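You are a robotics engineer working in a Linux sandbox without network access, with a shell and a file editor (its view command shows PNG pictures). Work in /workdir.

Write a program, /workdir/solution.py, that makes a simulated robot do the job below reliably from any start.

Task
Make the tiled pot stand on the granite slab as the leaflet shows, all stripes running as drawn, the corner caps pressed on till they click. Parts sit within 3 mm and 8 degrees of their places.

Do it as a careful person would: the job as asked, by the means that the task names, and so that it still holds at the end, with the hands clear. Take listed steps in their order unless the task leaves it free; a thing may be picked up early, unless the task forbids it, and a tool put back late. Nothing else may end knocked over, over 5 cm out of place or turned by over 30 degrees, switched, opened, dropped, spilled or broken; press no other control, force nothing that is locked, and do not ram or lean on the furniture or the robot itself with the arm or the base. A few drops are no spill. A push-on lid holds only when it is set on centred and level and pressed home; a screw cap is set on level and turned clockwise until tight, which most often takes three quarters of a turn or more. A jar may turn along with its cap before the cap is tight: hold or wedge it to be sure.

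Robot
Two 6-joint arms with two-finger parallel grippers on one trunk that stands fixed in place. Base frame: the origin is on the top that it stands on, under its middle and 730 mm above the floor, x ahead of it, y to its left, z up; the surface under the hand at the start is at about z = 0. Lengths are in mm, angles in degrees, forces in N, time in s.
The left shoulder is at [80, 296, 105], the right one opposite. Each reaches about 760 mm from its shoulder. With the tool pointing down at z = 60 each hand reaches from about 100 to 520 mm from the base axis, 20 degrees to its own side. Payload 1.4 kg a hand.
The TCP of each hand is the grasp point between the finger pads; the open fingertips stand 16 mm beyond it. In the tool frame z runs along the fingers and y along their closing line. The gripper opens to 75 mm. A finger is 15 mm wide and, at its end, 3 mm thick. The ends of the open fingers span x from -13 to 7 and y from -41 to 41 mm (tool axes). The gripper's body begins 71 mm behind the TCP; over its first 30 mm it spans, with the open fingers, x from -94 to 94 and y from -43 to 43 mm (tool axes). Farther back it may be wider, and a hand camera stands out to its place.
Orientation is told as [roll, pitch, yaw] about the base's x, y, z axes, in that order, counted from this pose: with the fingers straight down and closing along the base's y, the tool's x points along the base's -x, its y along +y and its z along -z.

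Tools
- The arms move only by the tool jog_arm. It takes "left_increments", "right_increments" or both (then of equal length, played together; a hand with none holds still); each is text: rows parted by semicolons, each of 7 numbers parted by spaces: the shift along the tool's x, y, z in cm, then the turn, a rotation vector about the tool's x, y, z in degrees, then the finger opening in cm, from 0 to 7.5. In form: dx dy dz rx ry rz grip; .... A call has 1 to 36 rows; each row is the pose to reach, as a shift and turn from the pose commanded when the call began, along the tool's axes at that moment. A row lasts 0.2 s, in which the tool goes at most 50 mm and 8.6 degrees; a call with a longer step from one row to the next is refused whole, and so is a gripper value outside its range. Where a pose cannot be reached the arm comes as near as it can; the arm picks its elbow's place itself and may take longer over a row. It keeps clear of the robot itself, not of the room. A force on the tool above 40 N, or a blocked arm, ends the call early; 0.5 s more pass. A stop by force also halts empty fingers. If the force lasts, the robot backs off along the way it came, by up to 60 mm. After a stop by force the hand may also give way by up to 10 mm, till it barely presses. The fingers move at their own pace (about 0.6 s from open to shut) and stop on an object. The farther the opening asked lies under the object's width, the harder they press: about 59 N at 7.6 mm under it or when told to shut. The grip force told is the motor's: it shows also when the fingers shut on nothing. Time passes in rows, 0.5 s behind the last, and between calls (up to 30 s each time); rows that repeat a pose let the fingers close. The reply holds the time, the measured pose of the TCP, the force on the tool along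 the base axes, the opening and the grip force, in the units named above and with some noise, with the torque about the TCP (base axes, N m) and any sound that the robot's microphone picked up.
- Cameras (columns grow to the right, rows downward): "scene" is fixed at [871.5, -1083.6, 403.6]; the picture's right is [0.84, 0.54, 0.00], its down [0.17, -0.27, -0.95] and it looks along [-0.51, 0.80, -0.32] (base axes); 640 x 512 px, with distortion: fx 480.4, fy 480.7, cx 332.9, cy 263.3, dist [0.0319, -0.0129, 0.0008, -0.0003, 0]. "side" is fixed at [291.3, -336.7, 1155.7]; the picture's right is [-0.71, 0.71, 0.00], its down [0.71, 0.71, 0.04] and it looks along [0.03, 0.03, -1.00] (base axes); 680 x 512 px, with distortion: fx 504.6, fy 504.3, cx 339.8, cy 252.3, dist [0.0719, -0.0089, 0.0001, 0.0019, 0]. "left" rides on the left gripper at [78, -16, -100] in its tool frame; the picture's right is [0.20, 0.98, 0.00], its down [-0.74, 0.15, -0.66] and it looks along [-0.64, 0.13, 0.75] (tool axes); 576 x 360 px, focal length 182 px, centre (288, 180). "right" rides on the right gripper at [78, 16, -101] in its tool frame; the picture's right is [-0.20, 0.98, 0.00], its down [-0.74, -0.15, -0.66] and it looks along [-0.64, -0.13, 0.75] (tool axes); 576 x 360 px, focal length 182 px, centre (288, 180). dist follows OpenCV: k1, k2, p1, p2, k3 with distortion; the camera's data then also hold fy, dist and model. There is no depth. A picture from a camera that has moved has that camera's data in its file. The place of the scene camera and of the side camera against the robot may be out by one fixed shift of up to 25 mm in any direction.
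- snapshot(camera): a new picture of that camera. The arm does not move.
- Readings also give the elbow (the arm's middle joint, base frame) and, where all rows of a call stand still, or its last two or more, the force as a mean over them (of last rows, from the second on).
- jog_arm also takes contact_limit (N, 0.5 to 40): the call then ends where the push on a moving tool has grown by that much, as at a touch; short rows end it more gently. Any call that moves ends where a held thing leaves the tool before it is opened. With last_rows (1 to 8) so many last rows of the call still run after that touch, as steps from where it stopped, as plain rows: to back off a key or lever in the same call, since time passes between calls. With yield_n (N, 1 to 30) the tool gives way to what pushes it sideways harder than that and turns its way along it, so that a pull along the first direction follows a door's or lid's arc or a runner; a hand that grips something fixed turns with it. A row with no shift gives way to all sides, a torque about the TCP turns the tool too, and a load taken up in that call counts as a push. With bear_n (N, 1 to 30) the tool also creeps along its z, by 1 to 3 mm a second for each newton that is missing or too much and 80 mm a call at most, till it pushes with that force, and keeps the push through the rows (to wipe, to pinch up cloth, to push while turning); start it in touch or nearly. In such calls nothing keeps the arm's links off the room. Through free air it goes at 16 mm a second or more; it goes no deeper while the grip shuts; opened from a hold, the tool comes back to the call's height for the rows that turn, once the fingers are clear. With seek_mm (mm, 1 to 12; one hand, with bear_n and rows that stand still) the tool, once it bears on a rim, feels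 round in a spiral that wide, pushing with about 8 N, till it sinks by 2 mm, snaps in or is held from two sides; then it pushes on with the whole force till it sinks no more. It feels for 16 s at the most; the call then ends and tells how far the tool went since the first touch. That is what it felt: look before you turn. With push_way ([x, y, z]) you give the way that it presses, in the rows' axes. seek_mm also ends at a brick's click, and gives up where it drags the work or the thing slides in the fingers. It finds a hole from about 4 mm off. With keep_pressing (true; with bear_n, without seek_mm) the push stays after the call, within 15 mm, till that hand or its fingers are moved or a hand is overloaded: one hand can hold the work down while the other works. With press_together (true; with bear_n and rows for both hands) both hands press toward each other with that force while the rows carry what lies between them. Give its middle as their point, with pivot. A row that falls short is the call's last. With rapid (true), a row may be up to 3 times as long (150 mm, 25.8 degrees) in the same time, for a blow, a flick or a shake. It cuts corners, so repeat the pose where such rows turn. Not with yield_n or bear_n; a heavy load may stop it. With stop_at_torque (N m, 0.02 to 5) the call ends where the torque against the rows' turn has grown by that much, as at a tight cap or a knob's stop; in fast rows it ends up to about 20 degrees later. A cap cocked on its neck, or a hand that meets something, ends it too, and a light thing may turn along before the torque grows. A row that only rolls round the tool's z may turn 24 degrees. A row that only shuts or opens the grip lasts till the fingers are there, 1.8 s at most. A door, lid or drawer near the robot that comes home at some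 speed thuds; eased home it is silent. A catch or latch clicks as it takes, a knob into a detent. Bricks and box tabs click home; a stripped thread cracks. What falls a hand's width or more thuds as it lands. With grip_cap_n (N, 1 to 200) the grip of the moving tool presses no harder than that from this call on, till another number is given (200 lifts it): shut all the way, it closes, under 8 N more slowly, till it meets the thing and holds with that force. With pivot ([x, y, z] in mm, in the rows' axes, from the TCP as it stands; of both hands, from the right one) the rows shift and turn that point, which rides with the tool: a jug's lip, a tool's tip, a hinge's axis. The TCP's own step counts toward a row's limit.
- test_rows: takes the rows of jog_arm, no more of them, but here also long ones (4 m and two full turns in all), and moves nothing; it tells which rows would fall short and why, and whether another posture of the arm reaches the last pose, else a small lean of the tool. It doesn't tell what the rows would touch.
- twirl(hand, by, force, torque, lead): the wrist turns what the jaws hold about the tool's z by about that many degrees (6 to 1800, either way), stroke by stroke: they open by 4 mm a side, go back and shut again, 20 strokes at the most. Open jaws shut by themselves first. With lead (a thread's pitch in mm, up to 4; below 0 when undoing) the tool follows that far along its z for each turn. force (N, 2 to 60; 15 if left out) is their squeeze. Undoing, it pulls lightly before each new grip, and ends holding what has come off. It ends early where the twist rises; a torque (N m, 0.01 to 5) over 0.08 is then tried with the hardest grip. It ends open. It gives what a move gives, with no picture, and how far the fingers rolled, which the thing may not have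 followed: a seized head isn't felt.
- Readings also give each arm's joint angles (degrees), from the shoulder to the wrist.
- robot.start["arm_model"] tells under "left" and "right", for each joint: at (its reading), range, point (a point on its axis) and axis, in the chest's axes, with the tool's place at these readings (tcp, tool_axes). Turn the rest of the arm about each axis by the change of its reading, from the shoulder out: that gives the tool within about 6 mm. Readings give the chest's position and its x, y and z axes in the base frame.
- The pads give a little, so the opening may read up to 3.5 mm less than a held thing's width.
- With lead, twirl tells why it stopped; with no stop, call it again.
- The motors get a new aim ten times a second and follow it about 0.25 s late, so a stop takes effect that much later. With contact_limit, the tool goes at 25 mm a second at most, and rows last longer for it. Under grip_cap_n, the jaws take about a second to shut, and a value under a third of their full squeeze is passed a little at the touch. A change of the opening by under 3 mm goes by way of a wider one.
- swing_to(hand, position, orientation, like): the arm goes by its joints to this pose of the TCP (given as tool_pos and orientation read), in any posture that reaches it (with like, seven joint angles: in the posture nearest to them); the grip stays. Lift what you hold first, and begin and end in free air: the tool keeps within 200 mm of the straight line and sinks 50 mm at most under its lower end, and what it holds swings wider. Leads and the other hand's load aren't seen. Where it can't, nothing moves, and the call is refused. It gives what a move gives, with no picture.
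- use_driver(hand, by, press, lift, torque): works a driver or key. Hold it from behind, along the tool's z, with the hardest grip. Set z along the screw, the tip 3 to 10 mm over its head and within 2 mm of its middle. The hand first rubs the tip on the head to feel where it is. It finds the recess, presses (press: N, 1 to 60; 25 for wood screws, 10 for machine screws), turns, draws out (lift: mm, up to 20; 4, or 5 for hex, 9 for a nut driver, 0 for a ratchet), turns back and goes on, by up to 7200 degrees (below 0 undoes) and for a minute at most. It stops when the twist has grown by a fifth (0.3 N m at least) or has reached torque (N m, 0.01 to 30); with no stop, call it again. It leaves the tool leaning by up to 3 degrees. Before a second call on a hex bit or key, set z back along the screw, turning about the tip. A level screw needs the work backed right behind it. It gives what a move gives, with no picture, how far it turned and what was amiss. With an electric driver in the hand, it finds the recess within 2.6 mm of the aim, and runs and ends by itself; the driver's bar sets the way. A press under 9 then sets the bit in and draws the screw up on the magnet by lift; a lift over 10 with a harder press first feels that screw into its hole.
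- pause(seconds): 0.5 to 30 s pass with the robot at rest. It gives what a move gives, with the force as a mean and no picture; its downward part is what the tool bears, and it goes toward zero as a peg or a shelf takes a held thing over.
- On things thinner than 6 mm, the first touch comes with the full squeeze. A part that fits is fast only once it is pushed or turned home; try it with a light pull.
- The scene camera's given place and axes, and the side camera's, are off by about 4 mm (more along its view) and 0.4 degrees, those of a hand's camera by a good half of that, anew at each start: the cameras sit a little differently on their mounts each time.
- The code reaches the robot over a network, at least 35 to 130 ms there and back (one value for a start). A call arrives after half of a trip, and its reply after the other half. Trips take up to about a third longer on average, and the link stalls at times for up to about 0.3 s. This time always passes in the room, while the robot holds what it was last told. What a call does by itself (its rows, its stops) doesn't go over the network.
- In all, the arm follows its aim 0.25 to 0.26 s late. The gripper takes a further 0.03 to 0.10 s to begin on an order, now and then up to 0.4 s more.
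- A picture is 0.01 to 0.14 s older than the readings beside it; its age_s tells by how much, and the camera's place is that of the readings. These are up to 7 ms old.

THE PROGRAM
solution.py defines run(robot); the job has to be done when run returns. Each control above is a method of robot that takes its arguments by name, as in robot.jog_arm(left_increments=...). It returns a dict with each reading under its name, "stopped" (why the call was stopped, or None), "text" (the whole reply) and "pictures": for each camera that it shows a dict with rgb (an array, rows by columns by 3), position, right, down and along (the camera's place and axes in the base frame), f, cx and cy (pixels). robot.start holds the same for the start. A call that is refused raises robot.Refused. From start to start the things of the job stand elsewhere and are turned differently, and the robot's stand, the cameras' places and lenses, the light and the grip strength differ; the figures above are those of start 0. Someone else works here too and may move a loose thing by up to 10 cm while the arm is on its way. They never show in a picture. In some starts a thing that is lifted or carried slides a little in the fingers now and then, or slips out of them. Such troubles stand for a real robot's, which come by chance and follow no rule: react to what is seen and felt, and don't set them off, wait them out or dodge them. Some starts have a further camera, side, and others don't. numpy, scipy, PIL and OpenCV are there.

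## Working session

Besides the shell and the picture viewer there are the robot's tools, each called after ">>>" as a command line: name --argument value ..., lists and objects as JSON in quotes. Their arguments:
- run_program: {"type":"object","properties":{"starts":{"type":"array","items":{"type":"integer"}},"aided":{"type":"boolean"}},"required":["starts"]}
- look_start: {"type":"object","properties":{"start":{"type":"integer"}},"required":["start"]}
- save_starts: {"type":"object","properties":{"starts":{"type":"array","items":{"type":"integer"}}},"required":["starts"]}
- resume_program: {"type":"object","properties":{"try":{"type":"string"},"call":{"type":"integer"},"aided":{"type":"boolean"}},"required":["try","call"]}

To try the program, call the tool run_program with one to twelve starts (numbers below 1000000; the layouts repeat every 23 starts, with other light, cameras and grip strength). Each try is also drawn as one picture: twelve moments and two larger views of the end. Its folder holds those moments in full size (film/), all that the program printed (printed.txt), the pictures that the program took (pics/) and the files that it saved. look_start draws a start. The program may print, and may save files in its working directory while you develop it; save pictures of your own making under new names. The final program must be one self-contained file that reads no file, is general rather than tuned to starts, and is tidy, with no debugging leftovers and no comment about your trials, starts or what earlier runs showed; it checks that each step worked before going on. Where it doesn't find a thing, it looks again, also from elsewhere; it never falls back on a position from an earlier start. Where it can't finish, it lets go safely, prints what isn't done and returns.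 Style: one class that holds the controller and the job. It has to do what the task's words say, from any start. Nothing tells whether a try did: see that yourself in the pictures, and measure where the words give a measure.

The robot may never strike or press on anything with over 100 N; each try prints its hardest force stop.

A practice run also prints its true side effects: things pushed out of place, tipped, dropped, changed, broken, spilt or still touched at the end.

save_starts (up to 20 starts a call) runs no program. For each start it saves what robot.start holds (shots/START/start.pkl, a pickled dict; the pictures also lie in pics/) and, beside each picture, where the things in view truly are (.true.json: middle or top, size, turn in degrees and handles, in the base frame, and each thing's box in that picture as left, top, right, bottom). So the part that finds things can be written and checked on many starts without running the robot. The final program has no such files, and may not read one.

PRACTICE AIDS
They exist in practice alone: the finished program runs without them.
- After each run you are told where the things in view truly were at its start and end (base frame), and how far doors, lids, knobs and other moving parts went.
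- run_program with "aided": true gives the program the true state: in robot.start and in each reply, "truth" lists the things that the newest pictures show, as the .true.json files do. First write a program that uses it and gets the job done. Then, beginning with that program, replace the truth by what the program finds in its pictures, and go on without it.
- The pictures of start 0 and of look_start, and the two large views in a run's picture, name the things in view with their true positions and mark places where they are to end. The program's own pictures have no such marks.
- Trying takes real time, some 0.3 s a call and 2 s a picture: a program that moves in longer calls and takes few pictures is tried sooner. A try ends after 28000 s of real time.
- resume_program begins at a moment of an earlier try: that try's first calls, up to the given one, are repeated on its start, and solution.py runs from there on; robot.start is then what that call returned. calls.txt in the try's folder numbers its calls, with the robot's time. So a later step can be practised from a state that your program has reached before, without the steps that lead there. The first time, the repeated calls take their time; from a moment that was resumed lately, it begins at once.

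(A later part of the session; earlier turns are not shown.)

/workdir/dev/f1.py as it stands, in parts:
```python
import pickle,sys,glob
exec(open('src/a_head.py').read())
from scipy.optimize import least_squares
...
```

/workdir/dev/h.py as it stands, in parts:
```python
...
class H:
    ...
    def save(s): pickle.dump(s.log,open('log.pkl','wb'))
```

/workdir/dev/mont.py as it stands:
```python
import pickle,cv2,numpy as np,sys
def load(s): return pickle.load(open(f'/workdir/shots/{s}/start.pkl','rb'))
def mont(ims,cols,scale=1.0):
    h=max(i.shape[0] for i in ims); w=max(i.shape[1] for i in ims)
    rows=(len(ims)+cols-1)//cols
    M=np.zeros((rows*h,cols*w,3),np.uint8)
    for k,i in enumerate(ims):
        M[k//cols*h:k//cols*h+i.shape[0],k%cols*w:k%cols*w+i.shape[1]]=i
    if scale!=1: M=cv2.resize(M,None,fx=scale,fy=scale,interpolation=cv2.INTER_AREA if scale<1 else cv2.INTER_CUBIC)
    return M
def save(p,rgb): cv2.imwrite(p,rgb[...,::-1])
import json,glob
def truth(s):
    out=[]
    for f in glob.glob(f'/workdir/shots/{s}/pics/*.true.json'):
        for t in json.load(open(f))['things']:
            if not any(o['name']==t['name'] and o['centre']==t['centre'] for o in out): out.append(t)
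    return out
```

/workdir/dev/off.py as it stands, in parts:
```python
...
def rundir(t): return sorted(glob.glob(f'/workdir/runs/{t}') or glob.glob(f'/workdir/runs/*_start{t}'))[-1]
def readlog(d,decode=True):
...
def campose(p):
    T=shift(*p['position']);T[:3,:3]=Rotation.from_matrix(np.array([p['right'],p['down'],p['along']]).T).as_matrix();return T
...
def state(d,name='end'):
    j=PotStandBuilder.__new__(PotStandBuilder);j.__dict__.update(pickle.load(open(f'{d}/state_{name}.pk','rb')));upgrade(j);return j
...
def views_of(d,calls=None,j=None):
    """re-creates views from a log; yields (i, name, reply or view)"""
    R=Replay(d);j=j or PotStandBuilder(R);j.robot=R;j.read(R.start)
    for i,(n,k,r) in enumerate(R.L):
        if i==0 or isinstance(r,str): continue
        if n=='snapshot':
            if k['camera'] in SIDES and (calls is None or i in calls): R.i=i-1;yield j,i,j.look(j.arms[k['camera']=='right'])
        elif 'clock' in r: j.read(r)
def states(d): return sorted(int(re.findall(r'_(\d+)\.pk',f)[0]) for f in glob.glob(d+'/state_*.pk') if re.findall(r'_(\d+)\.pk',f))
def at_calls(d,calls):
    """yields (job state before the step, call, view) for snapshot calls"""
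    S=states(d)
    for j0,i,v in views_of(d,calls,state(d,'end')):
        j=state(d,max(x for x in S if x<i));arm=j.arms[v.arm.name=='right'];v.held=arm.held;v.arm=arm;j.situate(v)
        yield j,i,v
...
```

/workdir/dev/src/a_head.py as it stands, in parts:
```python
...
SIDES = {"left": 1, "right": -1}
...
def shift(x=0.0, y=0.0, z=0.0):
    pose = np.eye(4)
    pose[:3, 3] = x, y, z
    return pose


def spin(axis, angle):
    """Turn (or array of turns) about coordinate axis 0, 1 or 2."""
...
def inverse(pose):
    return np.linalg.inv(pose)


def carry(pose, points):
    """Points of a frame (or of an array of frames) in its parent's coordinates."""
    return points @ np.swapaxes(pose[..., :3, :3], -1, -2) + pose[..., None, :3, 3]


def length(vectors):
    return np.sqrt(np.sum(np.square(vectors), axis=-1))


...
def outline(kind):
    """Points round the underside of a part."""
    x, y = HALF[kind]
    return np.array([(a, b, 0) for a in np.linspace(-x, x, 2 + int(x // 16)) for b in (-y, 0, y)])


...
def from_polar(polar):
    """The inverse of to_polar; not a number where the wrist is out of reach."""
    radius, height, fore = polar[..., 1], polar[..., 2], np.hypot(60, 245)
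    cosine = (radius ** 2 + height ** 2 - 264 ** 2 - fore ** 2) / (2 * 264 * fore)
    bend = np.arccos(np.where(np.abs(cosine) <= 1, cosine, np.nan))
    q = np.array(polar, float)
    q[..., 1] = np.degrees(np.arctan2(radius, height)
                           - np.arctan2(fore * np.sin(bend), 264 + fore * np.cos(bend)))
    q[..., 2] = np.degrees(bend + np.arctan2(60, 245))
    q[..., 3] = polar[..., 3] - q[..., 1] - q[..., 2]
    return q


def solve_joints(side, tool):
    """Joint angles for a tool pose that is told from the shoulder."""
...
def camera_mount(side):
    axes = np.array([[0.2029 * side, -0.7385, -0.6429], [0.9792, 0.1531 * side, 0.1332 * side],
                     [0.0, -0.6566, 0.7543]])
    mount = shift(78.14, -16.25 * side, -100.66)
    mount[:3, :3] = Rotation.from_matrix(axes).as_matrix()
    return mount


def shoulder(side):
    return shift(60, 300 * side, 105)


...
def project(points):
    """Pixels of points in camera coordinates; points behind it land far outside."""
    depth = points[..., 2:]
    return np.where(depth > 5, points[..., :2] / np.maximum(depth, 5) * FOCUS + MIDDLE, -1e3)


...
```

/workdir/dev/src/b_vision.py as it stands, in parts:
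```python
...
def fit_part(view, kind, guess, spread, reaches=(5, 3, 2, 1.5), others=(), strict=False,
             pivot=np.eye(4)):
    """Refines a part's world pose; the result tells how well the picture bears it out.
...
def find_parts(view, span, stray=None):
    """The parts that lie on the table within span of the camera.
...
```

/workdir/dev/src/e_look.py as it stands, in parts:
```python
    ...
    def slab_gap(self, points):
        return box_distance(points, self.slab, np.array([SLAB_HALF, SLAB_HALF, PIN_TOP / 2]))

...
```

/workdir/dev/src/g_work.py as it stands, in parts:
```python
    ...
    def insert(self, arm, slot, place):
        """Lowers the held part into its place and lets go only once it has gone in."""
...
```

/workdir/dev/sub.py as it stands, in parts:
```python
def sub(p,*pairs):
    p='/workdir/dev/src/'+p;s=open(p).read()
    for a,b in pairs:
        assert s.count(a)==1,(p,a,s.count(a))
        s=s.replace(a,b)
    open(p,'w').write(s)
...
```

```bash
cd /workdir/dev; cat off.py; cat harness.py; cat v.sh; cat build.sh; cat sub.py; ls
```

```text
# offline helpers: from off import *
import glob,pickle,sys,os,time
exec(''.join(open(f).read() for f in sorted(glob.glob('/workdir/dev/src/*.py')))+open('/workdir/dev/harness.py').read())
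from mont import mont,save,truth
def rundir(t): return sorted(glob.glob(f'/workdir/runs/{t}') or glob.glob(f'/workdir/runs/*_start{t}'))[-1]
def readlog(d,decode=True):
    L=[];f=open(d+'/log.pk','rb')
    while True:
        try: n,k,r=pickle.load(f)
        except Exception: break
        if isinstance(r,dict) and decode:
            for p in r['pictures'].values(): p['rgb']=cv2.imdecode(p['rgb'],1)
        L.append((n,k,r))
    return L
class End(BaseException): pass
class Replay:
    class Refused(Exception): pass
    def __init__(s,d,until=10**9): s.L=readlog(d,False);s.start=s.L[0][2];s.i=0;s.until=until
    def __getattr__(s,n):
        def f(**k):
            s.i+=1;_DBG.n=s.i
            if s.i>=len(s.L) or s.i>s.until: raise End
            m,kk,r=s.L[s.i]
            if m!=n: print('diverged',s.i,m,n);raise End
            if isinstance(r,str): raise s.Refused(r)
            r=dict(r);r['pictures']={c:dict(p,rgb=cv2.imdecode(p['rgb'],1)) for c,p in r['pictures'].items()}
            return r
        return f
def campose(p):
    T=shift(*p['position']);T[:3,:3]=Rotation.from_matrix(np.array([p['right'],p['down'],p['along']]).T).as_matrix();return T
def dots(im,px,c,s=1):
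    for u in px.reshape(-1,2):
        x,y=np.round((u+.5)*s-.5).astype(int)
        if 0<=x<im.shape[1] and 0<=y<im.shape[0]: im[y,x]=c
def state(d,name='end'):
    j=PotStandBuilder.__new__(PotStandBuilder);j.__dict__.update(pickle.load(open(f'{d}/state_{name}.pk','rb')));upgrade(j);return j
import re
KN={'brass corner cap':'cap','walnut edge strip':'strip','brown centre tile':'centre','grey striped tile':'grey','cream striped tile':'cream','granite slab':'slab'}
def world_truth(s,j):
    T=truth(s%23);S=[t for t in T if 'slab' in t['name']][0];A=flat(*S['centre'][:2],S['yaw'])
    A=A@spin(2,90*round((heading(j.slab)-heading(A))/90));M=j.slab@inverse(A)
    return [(KN[t['name']],M@flat(*t['centre'][:2],t['yaw'])) for t in T if t['name'] in KN and 'slab' not in t['name']]
def thaw(j,v):
    v.image=v.image.astype(np.float32);j.situate(v);return v
def pic(L,i): 
    p=list(L[i][2]['pictures'].values())[0]['rgb'];return p if p.ndim==3 else cv2.imdecode(p,1)
def zoom(L,calls,box=(215,110,365,230),s=2.5,cols=3,f='a.png'):
    ims=[]
    for i in calls:
        im=cv2.resize(pic(L,i)[box[1]:box[3],box[0]:box[2]],None,fx=s,fy=s,interpolation=cv2.INTER_CUBIC);cv2.putText(im,str(i),(2,14),0,.5,(0,255,0));ims.append(im)
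    save(f,mont(ims,cols))
def views_of(d,calls=None,j=None):
    """re-creates views from a log; yields (i, name, reply or view)"""
    R=Replay(d);j=j or PotStandBuilder(R);j.robot=R;j.read(R.start)
    for i,(n,k,r) in enumerate(R.L):
        if i==0 or isinstance(r,str): continue
        if n=='snapshot':
            if k['camera'] in SIDES and (calls is None or i in calls): R.i=i-1;yield j,i,j.look(j.arms[k['camera']=='right'])
        elif 'clock' in r: j.read(r)
def states(d): return sorted(int(re.findall(r'_(\d+)\.pk',f)[0]) for f in glob.glob(d+'/state_*.pk') if re.findall(r'_(\d+)\.pk',f))
def at_calls(d,calls):
    """yields (job state before the step, call, view) for snapshot calls"""
    S=states(d)
    for j0,i,v in views_of(d,calls,state(d,'end')):
        j=state(d,max(x for x in S if x<i));arm=j.arms[v.arm.name=='right'];v.held=arm.held;v.arm=arm;j.situate(v)
        yield j,i,v
def overlay(v,fits,box=(188,70,388,230),s=4):
    im=cv2.resize(np.clip(v.image*1.3,0,255).astype(np.uint8),None,fx=s,fy=s,interpolation=cv2.INTER_CUBIC)
    for P,e,met in fits:
        for u,m in zip(project(carry(P,e[:,:3])),met): cv2.circle(im,tuple(np.round((u+.5)*s-.5).astype(int)),1,(0,255,0) if m else (255,0,0),-1)
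    return im[box[1]*s:box[3]*s,box[0]*s:box[2]*s]

# ======================= dev harness
import pickle as _pk, time as _time, traceback as _tb, os as _os
np.set_printoptions(precision=2, suppress=True, linewidth=200)
_DBG = Record(n=0, file=None, log=[], clock=0)
LIMIT = 1400; PATIENCE = 14
def debug(*a):
    line = f"[{_DBG.n}] " + " ".join(f"{x:.2f}" if isinstance(x, float) else str(x) for x in a)
    if _DBG.file: _DBG.file.write(line + "\n"); _DBG.file.flush()
    else: print(line)
class Logged:
    def __init__(s, robot):
        s.r = robot; s.Refused = robot.Refused; s.start = robot.start; s.f = open('log.pk', 'wb')
        _DBG.file = open('debug.txt', 'w'); s.put('start', {}, robot.start)
    def put(s, n, k, r):
        if isinstance(r, dict):
            r = dict(r); r['pictures'] = {c: {a: (cv2.imencode('.png', b)[1] if a == 'rgb' else b) for a, b in p.items()} for c, p in r.get('pictures', {}).items()}
        _pk.dump((n, k, r), s.f); s.f.flush()
    def __getattr__(s, n):
        def f(**k):
            _DBG.n += 1
            try: r = getattr(s.r, n)(**k)
            except s.Refused as e:
                s.put(n, k, str(e)); debug('refused', n, str(e)[:200]); raise
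            s.put(n, k, r)
            if r.get('clock', 0) > LIMIT: raise TimeoutError('dev limit')
            return r
        return f
def keep(job, name):
    if _DBG.file: _pk.dump({k: v for k, v in job.__dict__.items() if k != 'robot'}, open(f'state_{name}.pk', 'wb'))
def upgrade(j):
    for k, v in dict(clicks=0, lost=None, interest=np.ones(2211)).items(): j.__dict__.setdefault(k, v)
    for p in j.parts: p.__dict__.setdefault('nudges', 0)
    j.lookouts = lookout_postures()
def restore(job, path):
    r = job.robot; job.__dict__.update(_pk.load(open(path, 'rb'))); job.robot = r; job.__dict__.pop('views', None); upgrade(job)
    if 'clock' in r.start: job.read(r.start)
    for a in job.arms: a.unsure = True
def main(job): job.work()
def run(robot):
    job = PotStandBuilder(Logged(robot)); t = _time.process_time()
    try: main(job)
    except Exception: print(_tb.format_exc()[-700:]); debug(_tb.format_exc())
    keep(job, 'end'); debug('cpu', _time.process_time() - t, 'rss', __import__('resource').getrusage(0).ru_maxrss // 1024)
#!/bin/bash
# v.sh dir from to [pattern to drop]
awk -F'[][]' -v a=$2 -v b=$3 '$2>=a && $2<=b' /workdir/runs/$1/debug.txt | grep -Ev "^\[[0-9]+\] (models|${4:-zzz})" | sed -E 's/\[\([0-9]+, .*//; s/ +/ /g; s/\[ /[/g; s/ \]/]/g' | awk '{k=$1 $2 $3; if(k!=p || $2!="no")print; p=k}' | cut -c1-170
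#!/bin/bash
# build.sh [final] [extra dev file]
cd /workdir/dev
if [ "$1" = final ]; then cat src/*.py | grep -v '#dbg' > ../solution.py
else (cat src/*.py; echo; cat harness.py; [ -n "$1" ] && cat "$1") > ../solution.py; fi
python3 -m py_compile ../solution.py && wc -l ../solution.py
def sub(p,*pairs):
    p='/workdir/dev/src/'+p;s=open(p).read()
    for a,b in pairs:
        assert s.count(a)==1,(p,a,s.count(a))
        s=s.replace(a,b)
    open(p,'w').write(s)
def cut(p,start,end,new):
    p='/workdir/dev/src/'+p;s=open(p).read();assert s.count(start)==1,(start,s.count(start))
    i=s.index(start);k=len(s) if end is None else s.index(end,i+1);open(p,'w').write(s[:i]+new+s[k:])
__pycache__
a.png
b.png
ba.pkl
build.sh
c.png
cal.pkl
close.pkl
det.pkl
f1.py
fits0.pkl
fits1.pkl
guard.pkl
h.py
harness.py
insp.pkl
kin.py
leaf.pkl
mont.py
off.py
slabv.pkl
src
sub.py
t1.py
t10.py
t11.py
t12.py
t13.py
t14.py
t15.py
t16.py
t17.py
t18.py
t19.py
t2.py
t20.py
t21.py
t22.py
t23.py
t24.py
t25.py
t26.py
t27.py
t28.py
t29.py
t3.py
t30.py
t31.py
t32.py
t33.py
t34.py
t35.py
t36.py
t37.py
t38.py
t39.py
t4.py
t40.py
t41.py
t42.py
t43.py
t44.py
t45.py
t46.py
t47.py
t48.py
t49.py
t5.py
t6.py
t7.py
t8.py
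t9.py
tm.py
v.sh
v0.py
x_blind.py
x_guard.py
x_survey.py
```

```bash
cd /workdir/dev; for s in 46 55 62 49; do echo == $s; tail -25 /workdir/runs/012_start$s/debug.txt | cut -c1-260; done
```

```text
== 46
    dark = top[valid][grey <= np.percentile(grey, 60)]
                              ~~~~~~~~~~~~~^^^^^^^^^^
    return _quantile_unchecked(
        a, q, axis, out, overwrite_input, method, keepdims, weights)
    return _ureduce(a,
                    func=_quantile_ureduce_func,
    ...<5 lines>...
                    overwrite_input=overwrite_input,
                    method=method)
    r = func(a, **kwargs)
    result = _quantile(arr,
                       quantiles=q,
    ...<2 lines>...
                       out=out,
                       weights=wgt)
    slices_having_nans = np.isnan(arr[-1, ...])
                                  ~~~^^^^^^^^^
IndexError: index -1 is out of bounds for axis 0 with size 0

[262] cpu 166.64 rss 566
== 55
    dark = top[valid][grey <= np.percentile(grey, 60)]
                              ~~~~~~~~~~~~~^^^^^^^^^^
    return _quantile_unchecked(
        a, q, axis, out, overwrite_input, method, keepdims, weights)
    return _ureduce(a,
                    func=_quantile_ureduce_func,
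    ...<5 lines>...
                    overwrite_input=overwrite_input,
                    method=method)
    r = func(a, **kwargs)
    result = _quantile(arr,
                       quantiles=q,
    ...<2 lines>...
                       out=out,
                       weights=wgt)
    slices_having_nans = np.isnan(arr[-1, ...])
                                  ~~~^^^^^^^^^
IndexError: index -1 is out of bounds for axis 0 with size 0

[444] cpu 151.26 rss 482
== 62
    dark = top[valid][grey <= np.percentile(grey, 60)]
                              ~~~~~~~~~~~~~^^^^^^^^^^
    return _quantile_unchecked(
        a, q, axis, out, overwrite_input, method, keepdims, weights)
    return _ureduce(a,
                    func=_quantile_ureduce_func,
    ...<5 lines>...
                    overwrite_input=overwrite_input,
                    method=method)
    r = func(a, **kwargs)
    result = _quantile(arr,
                       quantiles=q,
    ...<2 lines>...
                       out=out,
                       weights=wgt)
    slices_having_nans = np.isnan(arr[-1, ...])
                                  ~~~^^^^^^^^^
IndexError: index -1 is out of bounds for axis 0 with size 0

[301] cpu 103.65 rss 492
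== 49
    return self.pick(*choice)
           ~~~~~~~~~^^^^^^^^^
  File "solution.py", line 1596, in pick
    if not self.approach(arm, part, grasp):
           ~~~~~~~~~~~~~^^^^^^^^^^^^^^^^^^
  File "solution.py", line 1584, in approach
    if not self.travel(arm, next((q for q in hover if joint_room(q) > 1), hover[-1])):
           ~~~~~~~~~~~^^^^^^^^^^^^^^^^^^^^^^^^^^^^^^^^^^^^^^^^^^^^^^^^^^^^^^^^^^^^^^^
  File "solution.py", line 1009, in travel
    return path is not None and self.follow(arm, path)
                                ~~~~~~~~~~~^^^^^^^^^^^
  File "solution.py", line 995, in follow
    miss = to_vector(inverse(tool_pose(arm, arm.q)) @ tool_pose(arm, arm.command))
  File "solution.py", line 126, in to_vector
    turn = Rotation.from_matrix(pose[..., :3, :3]).as_rotvec(degrees=True)
           ~~~~~~~~~~~~~~~~~~~~^^^^^^^^^^^^^^^^^^^
  File "scipy/spatial/transform/_rotation.pyx", line 1159, in scipy.spatial.transform._rotation.Rotation.from_matrix
    u, s, vh = gufunc(a, signature=signature)
               ~~~~~~^^^^^^^^^^^^^^^^^^^^^^^^
    raise LinAlgError("SVD did not converge")
numpy.linalg.LinAlgError: SVD did not converge

[156] cpu 105.56 rss 442
```

```bash
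cd /workdir/dev; cat > t50.py <<'E'
from off import *
import off; off.debug=lambda *a:0
for s in (46,55,62,49):
    d=rundir(f'012_start{s}');L=readlog(d,False)
    print('==',s,len(L))
    for i in range(len(L)-4,len(L)):
        n,k,r=L[i]
        if isinstance(r,str): print(i,n,'REF',r[:200]);continue
        if n=='snapshot':
            p=list(r['pictures'].values())[0];print(i,n,k,p['position'],p['along'])
            side=SIDES[k['camera']]
            print('   q',solve_joints(side,inverse(shoulder(side))@campose(p)@inverse(camera_mount(side))))
        else:
            for a in SIDES:
                if any(a in kk for kk in k) or k.get('hand')==a:
                    tool=shift(*r[a+'_tool_pos']);tool[:3,:3]=Rotation.from_euler('xyz',r[a+'_orientation'],degrees=True).as_matrix()
                    print(i,n,a,r['stopped'],r[a+'_tool_pos'],r[a+'_orientation'],r[a+'_joint angles'],solve_joints(SIDES[a],inverse(shoulder(SIDES[a]))@tool@spin(1,180)))
E
python3 t50.py; for s in 46 55 62; do grep -A14 Traceback /workdir/runs/012_start$s/debug.txt | grep -E "^\s+File" | tail -7 | cut -c1-80; done
```

```text
== 46 263
259 jog_arm right None [513.1, -362.4, 93.6] [-9.0, 0.9, 94.9] [-2.5, 31.9, 0.0, 71.6, 67.4, 89.7, -97.4] [ -2.46  31.96  71.52  67.48  89.73 -97.41]
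260 jog_arm right None [657.7, -367.5, 72.6] [-22.8, 2.4, 94.7] [-2.4, 67.0, 0.0, 17.4, 72.7, 89.5, -97.5] [ -2.44  67.53  16.25  73.31  89.43 -97.51]
261 snapshot {'camera': 'right'} [ 609.6 -445.7  159.8] [ 0.36  0.65 -0.67]
   q [ -2.38    nan    nan    nan  89.58 -97.34]
262 jog_arm right None [307.0, -248.4, 395.4] [-0.5, -53.8, 12.2] [12.1, -15.4, 0.0, 61.5, 80.2, 90.4, -0.1] [ 12.08 -15.42  61.43  80.19  90.4   -0.07]
== 55 445
441 jog_arm right None [306.8, -245.0, 394.6] [1.1, -54.2, 11.6] [12.0, -16.0, 0.0, 62.6, 79.3, 89.2, 0.2] [ 12.02 -16.02  62.56  79.26  89.24   0.25]
442 jog_arm left None [245.2, 821.7, 123.9] [28.2, -24.7, 53.2] [-62.8, 60.6, 0.0, 18.3, 72.3, 113.9, -9.5] [-62.78  60.12  19.37  71.62 113.87  -9.52]
443 snapshot {'camera': 'left'} [232.5 701.3 166.2] [ 0.12  0.95 -0.27]
   q [-62.75    nan    nan    nan 113.86  -9.53]
444 jog_arm left None [312.4, 248.3, 396.4] [2.0, -54.5, -13.7] [12.2, -15.2, 0.0, 61.8, 78.9, 90.7, -0.9] [ 12.25 -15.21  61.81  78.88  90.82  -0.84]
== 62 302
298 snapshot {'camera': 'right'} [  65.3 -516.8  265.6] [-0.54 -0.02 -0.84]
   q [-123.69  -12.56  111.65   74.49   77.1    58.76]
299 jog_arm right None [634.2, -582.9, 123.1] [35.8, 12.4, -122.0] [-32.8, 65.8, 0.0, 16.6, 61.3, 79.5, 96.7] [-32.8   66.03  16.15  61.49  79.49  96.67]
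300 snapshot {'camera': 'right'} [ 625.9 -510.8  231.1] [ 0.03 -0.59 -0.81]
   q [-32.8     nan    nan    nan  79.53  96.73]
301 jog_arm right None [308.1, -247.4, 393.6] [1.0, -54.0, 11.0] [11.6, -15.9, 0.0, 62.7, 79.2, 89.5, 0.4] [ 11.55 -15.91  62.67  79.23  89.45   0.32]
== 49 157
153 snapshot {'camera': 'right'} [ 498.8 -389.5  133.9] [ 0.8  -0.44 -0.41]
   q [-15.76  63.81  19.14  71.14  89.38   7.65]
154 jog_arm right None [632.4, -460.1, 279.0] [44.8, 27.1, -110.6] [-25.5, 42.2, 0.0, 34.7, 56.2, 67.5, 106.3] [-25.58  42.44  34.26  56.45  67.47 106.23]
155 snapshot {'camera': 'right'} [ 588.2 -409.7  388.2] [ 0.31 -0.42 -0.85]
   q [-25.6   42.59  34.08  56.47  67.34 106.23]
156 jog_arm right None [593.4, -444.4, 62.7] [3.7, -23.0, -23.1] [-15.9, 66.5, 0.0, 16.3, 73.9, 89.1, 6.6] [-15.94    nan    nan    nan  89.12   6.59]
  File "solution.py", line 1886, in work
  File "solution.py", line 1875, in assemble
  File "solution.py", line 1867, in step
  File "solution.py", line 1659, in fetch
  File "solution.py", line 1640, in shove
  File "solution.py", line 1886, in work
  File "solution.py", line 1875, in assemble
  File "solution.py", line 1867, in step
  File "solution.py", line 1659, in fetch
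  File "solution.py", line 1330, in search
  File "solution.py", line 1886, in work
  File "solution.py", line 1875, in assemble
  File "solution.py", line 1867, in step
  File "solution.py", line 1659, in fetch
  File "solution.py", line 1330, in search
```

```bash
cd /workdir/dev; python3 - <<'E'
import sys; sys.path.insert(0,'/workdir/dev')
from sub import *
sub('a_head.py',("bend = np.arccos(np.where(np.abs(cosine) <= 1, cosine, np.nan))","bend = np.arccos(np.where(np.abs(cosine) < 1.01, np.clip(cosine, -1, 1), np.nan))"))
E
./v.sh 012_start46 195 262 'descend|slab \[|held|opened|closed|JUDGE|MISS' | head -90
```

```text
[196] search strip right 1.04 10
[198] search strip right 0.75 10
[200] search strip right 0.58 10
[202] search strip right 0.43 10
[204] search strip right 0.32 10
[207] search strip right 0.26 10
[209] search strip right 0.20 10
[210] no route left [12. -16. 62. 80. 90. 0.] [-91.26 -12.06 107.66 74.46 97.82 -11.74]
[212] search strip left 0.17 10
[215] search slab strip 11
[217] search slab strip 11
[219] search slab strip 11
[221] search slab strip 11
[223] search strip right 12.69 11
[225] search strip right 7.83 12
[227] search strip right 5.32 12
[229] search strip right 5.31 13
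[229] shove strip right [785.34 -352.63] [-147.22 -15.17 0.] 58.00 [-0. -20. 4.87]
[231] part strip [-2.53 3.34 -7.25 0.08 -0.45 -0.11] z -3.48 0.52 0.99
[233] pressed [2.7 1. 1.3] [-37.2 -68.35 -122.97] [-144.65 -14.19 7.2] [-147.22 -15.17 0.]
[236] part strip [10.1 8.69 6.79 -0.37 1.12 -1.25] z 3.37 0.77 0.98
[236] shove strip right [636.36 -360.41] [-87.6 8.41 0.] 20.00 [-3.65 -20.68 3.46]
[239] part strip [3.08 -5.78 -2.52 0.41 -0.79 0.74] z 0.85 0.31 0.07
[239] shove strip right [655.77 -366.05] [-107.64 8.76 0.] 35.00 [-3.65 -20.68 4.11]
[242] part strip [13.02 -4. -19.81 0.56 0.28 -0.55] z -1.43 0.30 0.00
[242] shove strip right [640.53 -365.17] [-97.63 -8.54 0.] 20.00 [-0. -20. 3.46]
[245] part strip [0.01 -7.54 2.83 0.32 0.23 0.35] z 0.29 0.29 0.09
[247] search strip right 18.35 15
[247] shove strip right [641.19 -367.17] [-97.64 -8.34 0.] 20.00 [-0. -20. 3.46]
[249] part strip [0.33 5.33 0.47 0.16 -0.01 0.37] z 1.03 0.32 0.03
[249] shove strip right [652.18 -365.89] [-107.63 8.94 0.] 35.00 [-3.65 -20.68 4.11]
[252] part strip [-2.89 -3.19 -8.14 0.39 0.21 4.18] z -0.58 0.16 0.13
[252] shove strip right [640.17 -367.61] [-97.65 -8.27 0.] 20.00 [-0. -20. 3.46]
[255] part strip [-1.7 -8.03 3.3 0.44 0.01 -1.33] z 0.43 0.19 0.03
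[255] shove strip right [667.74 -360.73] [-127.54 10.79 0.] 35.00 [-3.65 -20.68 4.11]
[258] part strip [-0.01 4.51 0.53 0.3 -0.01 0.33] z -0.06 0.19 0.00
[258] shove strip right [640.08 -367.4] [-97.65 -8.22 0.] 20.00 [-0. -20. 3.46]
[261] Traceback (most recent call last):
[262] cpu 166.64 rss 566
```

```bash
cd /workdir/dev; ./v.sh 012_start49 120 160 'descend|slab \[|held|opened|closed|JUDGE|MISS' | head -50; echo; ./v.sh 012_start51 100 260 'descend|slab \[|held|opened|closed|JUDGE|MISS' | head -70
```

```text
[121] part cap [-0.28 -0.04 -0.1 -0.07 -0.04 0.] z -2.32 1.00 1.00
[121] pick miss [0.06 -0.69 -0.74] [-0.5 0. 1.4]
[130] heard snap 3
[132] shove cap right [731.76 -426.68] [-147.11 -16.24 0.] 46.00 [20.68 3.65 4.51]
[134] part cap [-0. 0. 0.8 -0.02 -0.01 0.] z 0.00 0.00 0.00
[136] search cap right 17.80 16
[136] shove cap right [731.16 -426.56] [-146.52 -20.86 0.] 46.00 [20.68 3.65 4.51]
[138] part cap [2.57 2.73 -1.39 -0.13 0.08 0.] z -2.14 1.00 1.00
[140] pressed [2.1 -0.3 -0.3] [25.46 98.06 -105.28] [-144.61 -20.69 2.59] [-146.52 -20.86 0.]
[143] part cap [-5.12 3.14 2.09 0.1 0. -0.] z -0.05 0.34 0.55
[143] choose cap right [587.71 -445.46] tilt 22.00 6.49
[145] part cap [-0. -0. 0.65 0.07 -0.02 -0.] z 0.00 0.00 0.00
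[145] choose cap right [625.73 -463.5] tilt 31.00 7.74
[147] part cap [0. -0. -1.38 -0.05 -0.07 0.] z 0.00 0.00 0.00
[147] choose cap right [594.04 -448.49] tilt 31.00 7.17
[149] part cap [0. -0. -1.43 -0. -0.18 0.] z -0.00 0.00 0.00
[151] search cap right 24.84 17
[151] choose cap right [588.3 -445.15] tilt 22.00 6.50
[153] part cap [0. 0. 0.61 -0.01 0.03 -0.] z 0.00 0.00 0.00
[155] search cap right 23.32 18
[155] choose cap right [588.66 -446.04] tilt 22.00 6.54
[156] Traceback (most recent call last):
[156] cpu 105.56 rss 442

[104] part cap [0.65 1.23 6.16 2.7 -3.79 -0.] z 22.16 0.88 0.54
[105] heard snap 2
[105] pressed [1.8 0.4 6.6] [-0.51 0.19 7.95] [0.41 -0.35 -7.95] (0, 0, 0)
[106] choose cap right [469.97 -307.82] tilt 12.00 4.53
[108] part cap [-0. 0. 1.05 -0.02 -0.03 0.] z -0.00 0.00 0.00
[108] choose cap right [489.47 -328.58] tilt 12.00 4.38
[110] part cap [0.98 0.91 -3.89 -0.12 0.18 -0.] z -1.85 0.94 1.00
[112] part cap [0.07 1.88 -0.1 0.01 -0.05 -0.] z -1.95 0.98 1.00
[112] pick miss [0.09 -2.18 2.88] [-0.4 0.1 0.2]
[114] part cap [-0.01 -0.07 0.06 -0.01 0.01 -0.] z -1.89 1.00 1.00
[114] pick miss [0.75 -1.06 1.33] [-0.2 -0.3 1.5]
[127] part cap [1.33 -0.08 5.36 -4.79 0.25 0.02] z 21.36 0.80 1.00
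[128] heard snap 3
[128] pressed [1.5 0.5 3.4] [-0.4 0.1 5.7] [0.06 -0.41 -5.7] (0, 0, 0)
[129] choose cap right [628.39 -386.27] tilt 31.00 7.40
[131] part cap [-0. 0. 0.58 -0.03 -0.05 0.] z 0.00 0.00 0.00
[131] choose cap right [679.9 -424.67] tilt 39.00 56.59
[133] part cap [0. -0. 0.26 0.01 0.02 0.] z -0.00 0.00 0.00
[135] search cap right 46.25 12
[135] choose cap right [679.91 -427.22] tilt 39.00 56.64
[137] part cap [-0. 0. 0.57 -0.03 -0.05 0.] z 0.00 0.00 0.00
[139] search cap right 20.20 13
[139] choose cap right [645.2 -414.34] tilt 31.00 7.79
[141] part cap [0. 0. 0.22 -0.01 0.02 -0.] z 0.00 0.00 0.00
[143] search cap right 20.01 14
[143] choose cap right [681.26 -426.25] tilt 39.00 56.74
[145] part cap [-0. 0. 0.49 -0.01 -0. 0.] z 0.00 0.00 0.00
[147] search cap right 14.66 15
[147] choose cap right [681.79 -421.5] tilt 39.00 56.84
[149] part cap [9.53 -5.09 2.06 -0.07 -0.04 0.] z 1.61 0.34 0.70
[149] shove cap right [702.65 -429.81] [-146.36 -21.99 0.] 46.00 [20.68 3.65 4.51]
[151] part cap [-5.44 -2.86 -5.38 -0.02 0.11 -0.] z 0.01 0.14 0.00
[151] choose cap right [680.02 -424.64] tilt 39.00 56.54
[154] part cap [0. -0.01 -2.85 -0.12 -0.05 0.] z 0.00 0.00 0.00
[156] search cap right 16.40 16
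[156] choose cap right [626.19 -412.71] tilt 31.00 7.42
[158] part cap [0. 0. 0.65 -0.04 0.04 -0.] z -0.00 0.00 0.00
[158] choose cap right [683.45 -421.27] tilt 39.00 56.88
[160] part cap [-0. 0. 1.69 -0.05 -0.05 0.] z 0.00 0.00 0.00
[160] Traceback (most recent call last):
[161] cpu 104.55 rss 517
```

```bash
cd /workdir/dev; cat > t51.py <<'E'
from off import *
import off; off.debug=lambda *a:0
ims=[]
for s,calls in ((46,(236,239,242)),(49,(143,145,147)),(51,(131,133,141))):
    d=rundir(f'012_start{s}')
    for j,i,v in at_calls(d,calls):
        im=np.clip(v.image*1.3,0,255).astype(np.uint8).copy()
        for p in j.parts:
            px=project(carry(inverse(v.camera)@p.pose,outline(p.kind)+(0,0,11)))
            for u in px: cv2.circle(im,tuple(np.round(u).astype(int)),1,(255,0,0),-1)
        cv2.putText(im,f'{s}:{i}',(2,14),0,.5,(0,255,0));ims.append(im)
save('a.png',mont(ims,3))
E
python3 t51.py
```

```text
(no output)
```

View /workdir/dev/a.png

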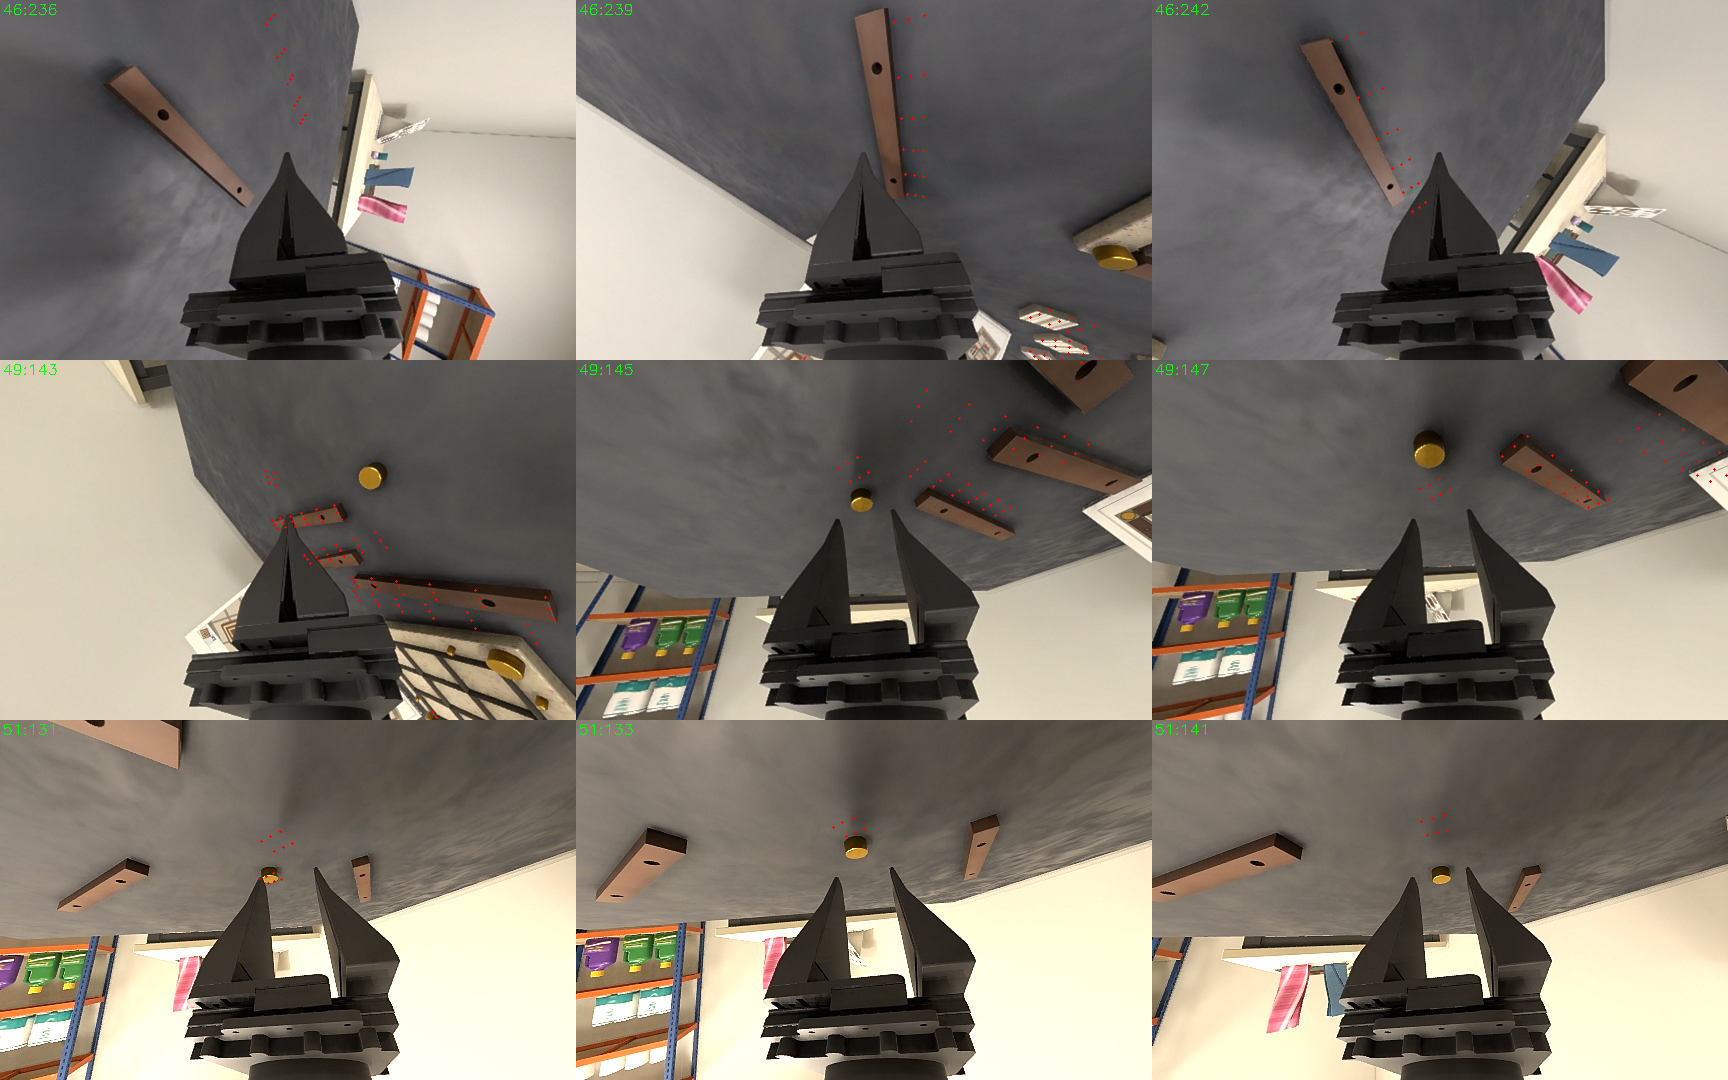

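```bash
cd /workdir/dev; cat mont.py; ls /workdir/runs/012_start51 | head -30; cat > t52.py <<'E'
from off import *
import off; off.debug=lambda *a:0
# free 6-dof fits of parts in close views -> height / tilt error of the model
def free_fits(v,j):
    out=[]
    for h in (0,-12,12):
        cam=v.camera.copy();v.camera=shift(z=-h)@cam
        for p in find_parts(v,260):
            if p.kind=='cap' or p.sharpness<0.7: continue
            f=fit_part(v,p.kind,p.pose,(6,6,15,4,4,4),(4,2.5,1.5))
            if f.share>0.8 and f.likeness>0.7: out.append((f.kind,shift(z=h)@f.pose,f.share,f.sharpness))
        v.camera=cam
        if out: break
    return out
for s,calls in ((46,(231,236,239,242,245,249,252,255,258)),(49,(134,138,143,145,147,149,153)),(51,(108,110,112,131,133,137,141,145,149,151))):
    d=rundir(f'012_start{s}')
    for j,i,v in at_calls(d,calls):
        print(s,i,v.q.round(0),'camz',v.camera[2,3].round(0))
        for k,P,sh,sp in free_fits(v,j): print('     ',k,P[:3,3].round(1),'n',np.degrees(P[:2,2]).round(1),round(sh,2),round(sp,2))
E
python3 t52.py
```

```text
import pickle,cv2,numpy as np,sys
def load(s): return pickle.load(open(f'/workdir/shots/{s}/start.pkl','rb'))
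def mont(ims,cols,scale=1.0):
    h=max(i.shape[0] for i in ims); w=max(i.shape[1] for i in ims)
    rows=(len(ims)+cols-1)//cols
    M=np.zeros((rows*h,cols*w,3),np.uint8)
    for k,i in enumerate(ims):
        M[k//cols*h:k//cols*h+i.shape[0],k%cols*w:k%cols*w+i.shape[1]]=i
    if scale!=1: M=cv2.resize(M,None,fx=scale,fy=scale,interpolation=cv2.INTER_AREA if scale<1 else cv2.INTER_CUBIC)
    return M
def save(p,rgb): cv2.imwrite(p,rgb[...,::-1])
import json,glob
def truth(s):
    out=[]
    for f in glob.glob(f'/workdir/shots/{s}/pics/*.true.json'):
        for t in json.load(open(f))['things']:
            if not any(o['name']==t['name'] and o['centre']==t['centre'] for o in out): out.append(t)
    return out
calls.txt
debug.txt
film
film.png
log.pk
pics
printed.txt
solution.py
state_101.pk
state_106.pk
state_108.pk
state_116.pk
state_124.pk
state_129.pk
state_131.pk
state_133.pk
state_135.pk
state_137.pk
state_139.pk
state_141.pk
state_143.pk
state_145.pk
state_147.pk
state_149.pk
state_151.pk
state_154.pk
state_156.pk
state_158.pk
state_52.pk
state_59.pk
46 231 [-6. 69. 35. 14. 95. 90.] camz 131.0
      strip [ 780.  -355.8   -4. ] n [-0.7 -0.6] 1.0 1.05
46 236 [-10.  30. 102. -15.  91.  89.] camz 152.0
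      strip [ 639.6 -368.8   -4.3] n [0.5 1. ] 0.96 0.96
46 239 [ -2.  60.  28.  66.  90. -97.] camz 161.0
      strip [ 655.6 -366.2   19.5] n [-2.8  0.1] 1.0 1.09
      strip [ 655.6 -366.2   19.5] n [-2.8  0.1] 1.0 1.09
46 242 [-12.  51.  49.  43.  82.  74.] camz 171.0
      strip [ 640.8 -365.    -1.8] n [-4.1 -1.4] 0.99 0.97
46 245 [ -2.  62.  25.  68.  90. -97.] camz 158.0
      strip [ 664.1 -364.3   18.1] n [-18.5  -0.7] 0.86 1.07
46 249 [ -2.  65.  22.  69.  89. -97.] camz 146.0
      strip [ 655.1 -365.4    7.2] n [-15.3  -3. ] 0.97 1.1
46 252 [-13.  50.  55.  39.  82.  74.] camz 159.0
      strip [ 640.6 -367.5   -2. ] n [-6.3 -1.3] 1.0 1.02
46 255 [ -2.  63.  25.  68.  90. -98.] camz 156.0
      strip [ 664.8 -365.6   20. ] n [-19.   -0.9] 0.87 1.09
46 258 [-11.  56.  45.  42.  83.  75.] camz 155.0
      strip [ 640.3 -367.5   -2.4] n [-1.2 -0.7] 1.0 1.03
49 134 [ -8.  67.  30.  33.  86. -90.] camz 129.0
49 138 [ -8.  66.  32.  33.  83. -91.] camz 122.0
49 143 [-13.  27.  95.   9.  80. -95.] camz 149.0
49 145 [-15.  62.  22.  70.  91.  10.] camz 130.0
49 147 [-16.  65.  22.  61.  90.   6.] camz 100.0
      strip [ 696.  -369.1    1.7] n [-0.1  0.2] 0.99 0.87
49 149 [-16.  49.  53.  47.  91.   7.] camz 102.0
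      strip [ 670.8 -358.8  -30. ] n [ 3.5 -0.7] 0.99 0.79
49 153 [-16.  64.  19.  71.  89.   8.] camz 130.0
51 108 [-1. 29. 81. 60. 97. 47.] camz 142.0
51 110 [ -3.  32.  75.  59.  84. -22.] camz 150.0
51 112 [ -3.  34.  82.  49.  84. -22.] camz 102.0
51 131 [-8. 53. 45. 49. 93.  9.] camz 105.0
51 133 [-10.  62.  29.  46.  94.   8.] camz 93.0
51 137 [-10.  62.  27.  46.  95.   9.] camz 102.0
51 141 [-12.  61.  29.  55.  84.  -6.] camz 110.0
51 145 [-11.  62.  30.  45.  93.   7.] camz 94.0
51 149 [-12.  63.  27.  47.  83.  -6.] camz 94.0
51 151 [-17.  60.  46.  27.  78.  79.] camz 133.0
```

```bash
nproc; free -g | head -2; cd /workdir/dev; cat > t53.py <<'E'
from off import *
import off; off.debug=lambda *a:0
import multiprocessing as mp
def free_fits(v):
    out=[];cam=v.camera.copy()
    for h in (0,14,-14):
        v.camera=shift(z=-h)@cam
        for p in find_parts(v,240):
            if p.kind=='cap' or p.sharpness<0.75: continue
            f=fit_part(v,p.kind,p.pose,(6,6,15,1,1,4),(4,2.5,1.5))
            if f.share>0.85 and f.likeness>0.75 and not any(length((shift(z=h)@f.pose-o[1])[:2,3])<20 for o in out): out.append((f.kind,shift(z=h)@f.pose,f.share,f.sharpness,inverse(v.camera)@f.pose))
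        if out: break
    v.camera=cam
    return out
def job(s):
    d=rundir(f'012_start{s}');S=states(d);res=[]
    j=state(d,'end')
    for j,i,v in views_of(d,None,j):
        if i<S[0] or np.isnan(v.q).any(): continue
        if v.q[2]>62 and i%4: continue
        if j.slab_gap(v.tool[None,:3,3])[0]<20 and v.tool[2,3]<90: continue
        for k,P,sh,sp,Pc in free_fits(v):
            if j.slab_gap(P[None,:3,3])[0]>10: res.append((s,i,v.arm.side,v.q.copy(),k,P,sp,Pc))
    return res
if __name__=='__main__':
    with mp.Pool(4) as p: R=sum(p.map(job,[46,47,49,51,52,55,56,57,62,65,66,67],1),[])
    pickle.dump(R,open('zerr.pkl','wb'));print(len(R))
E
time python3 t53.py 2>&1 | tail -5
```

```text
2
               total        used        free      shared  buff/cache   available
Mem:               3           0           3           0           0           3
264
real	8m5.627s
user	14m50.188s
sys	0m12.892s
```

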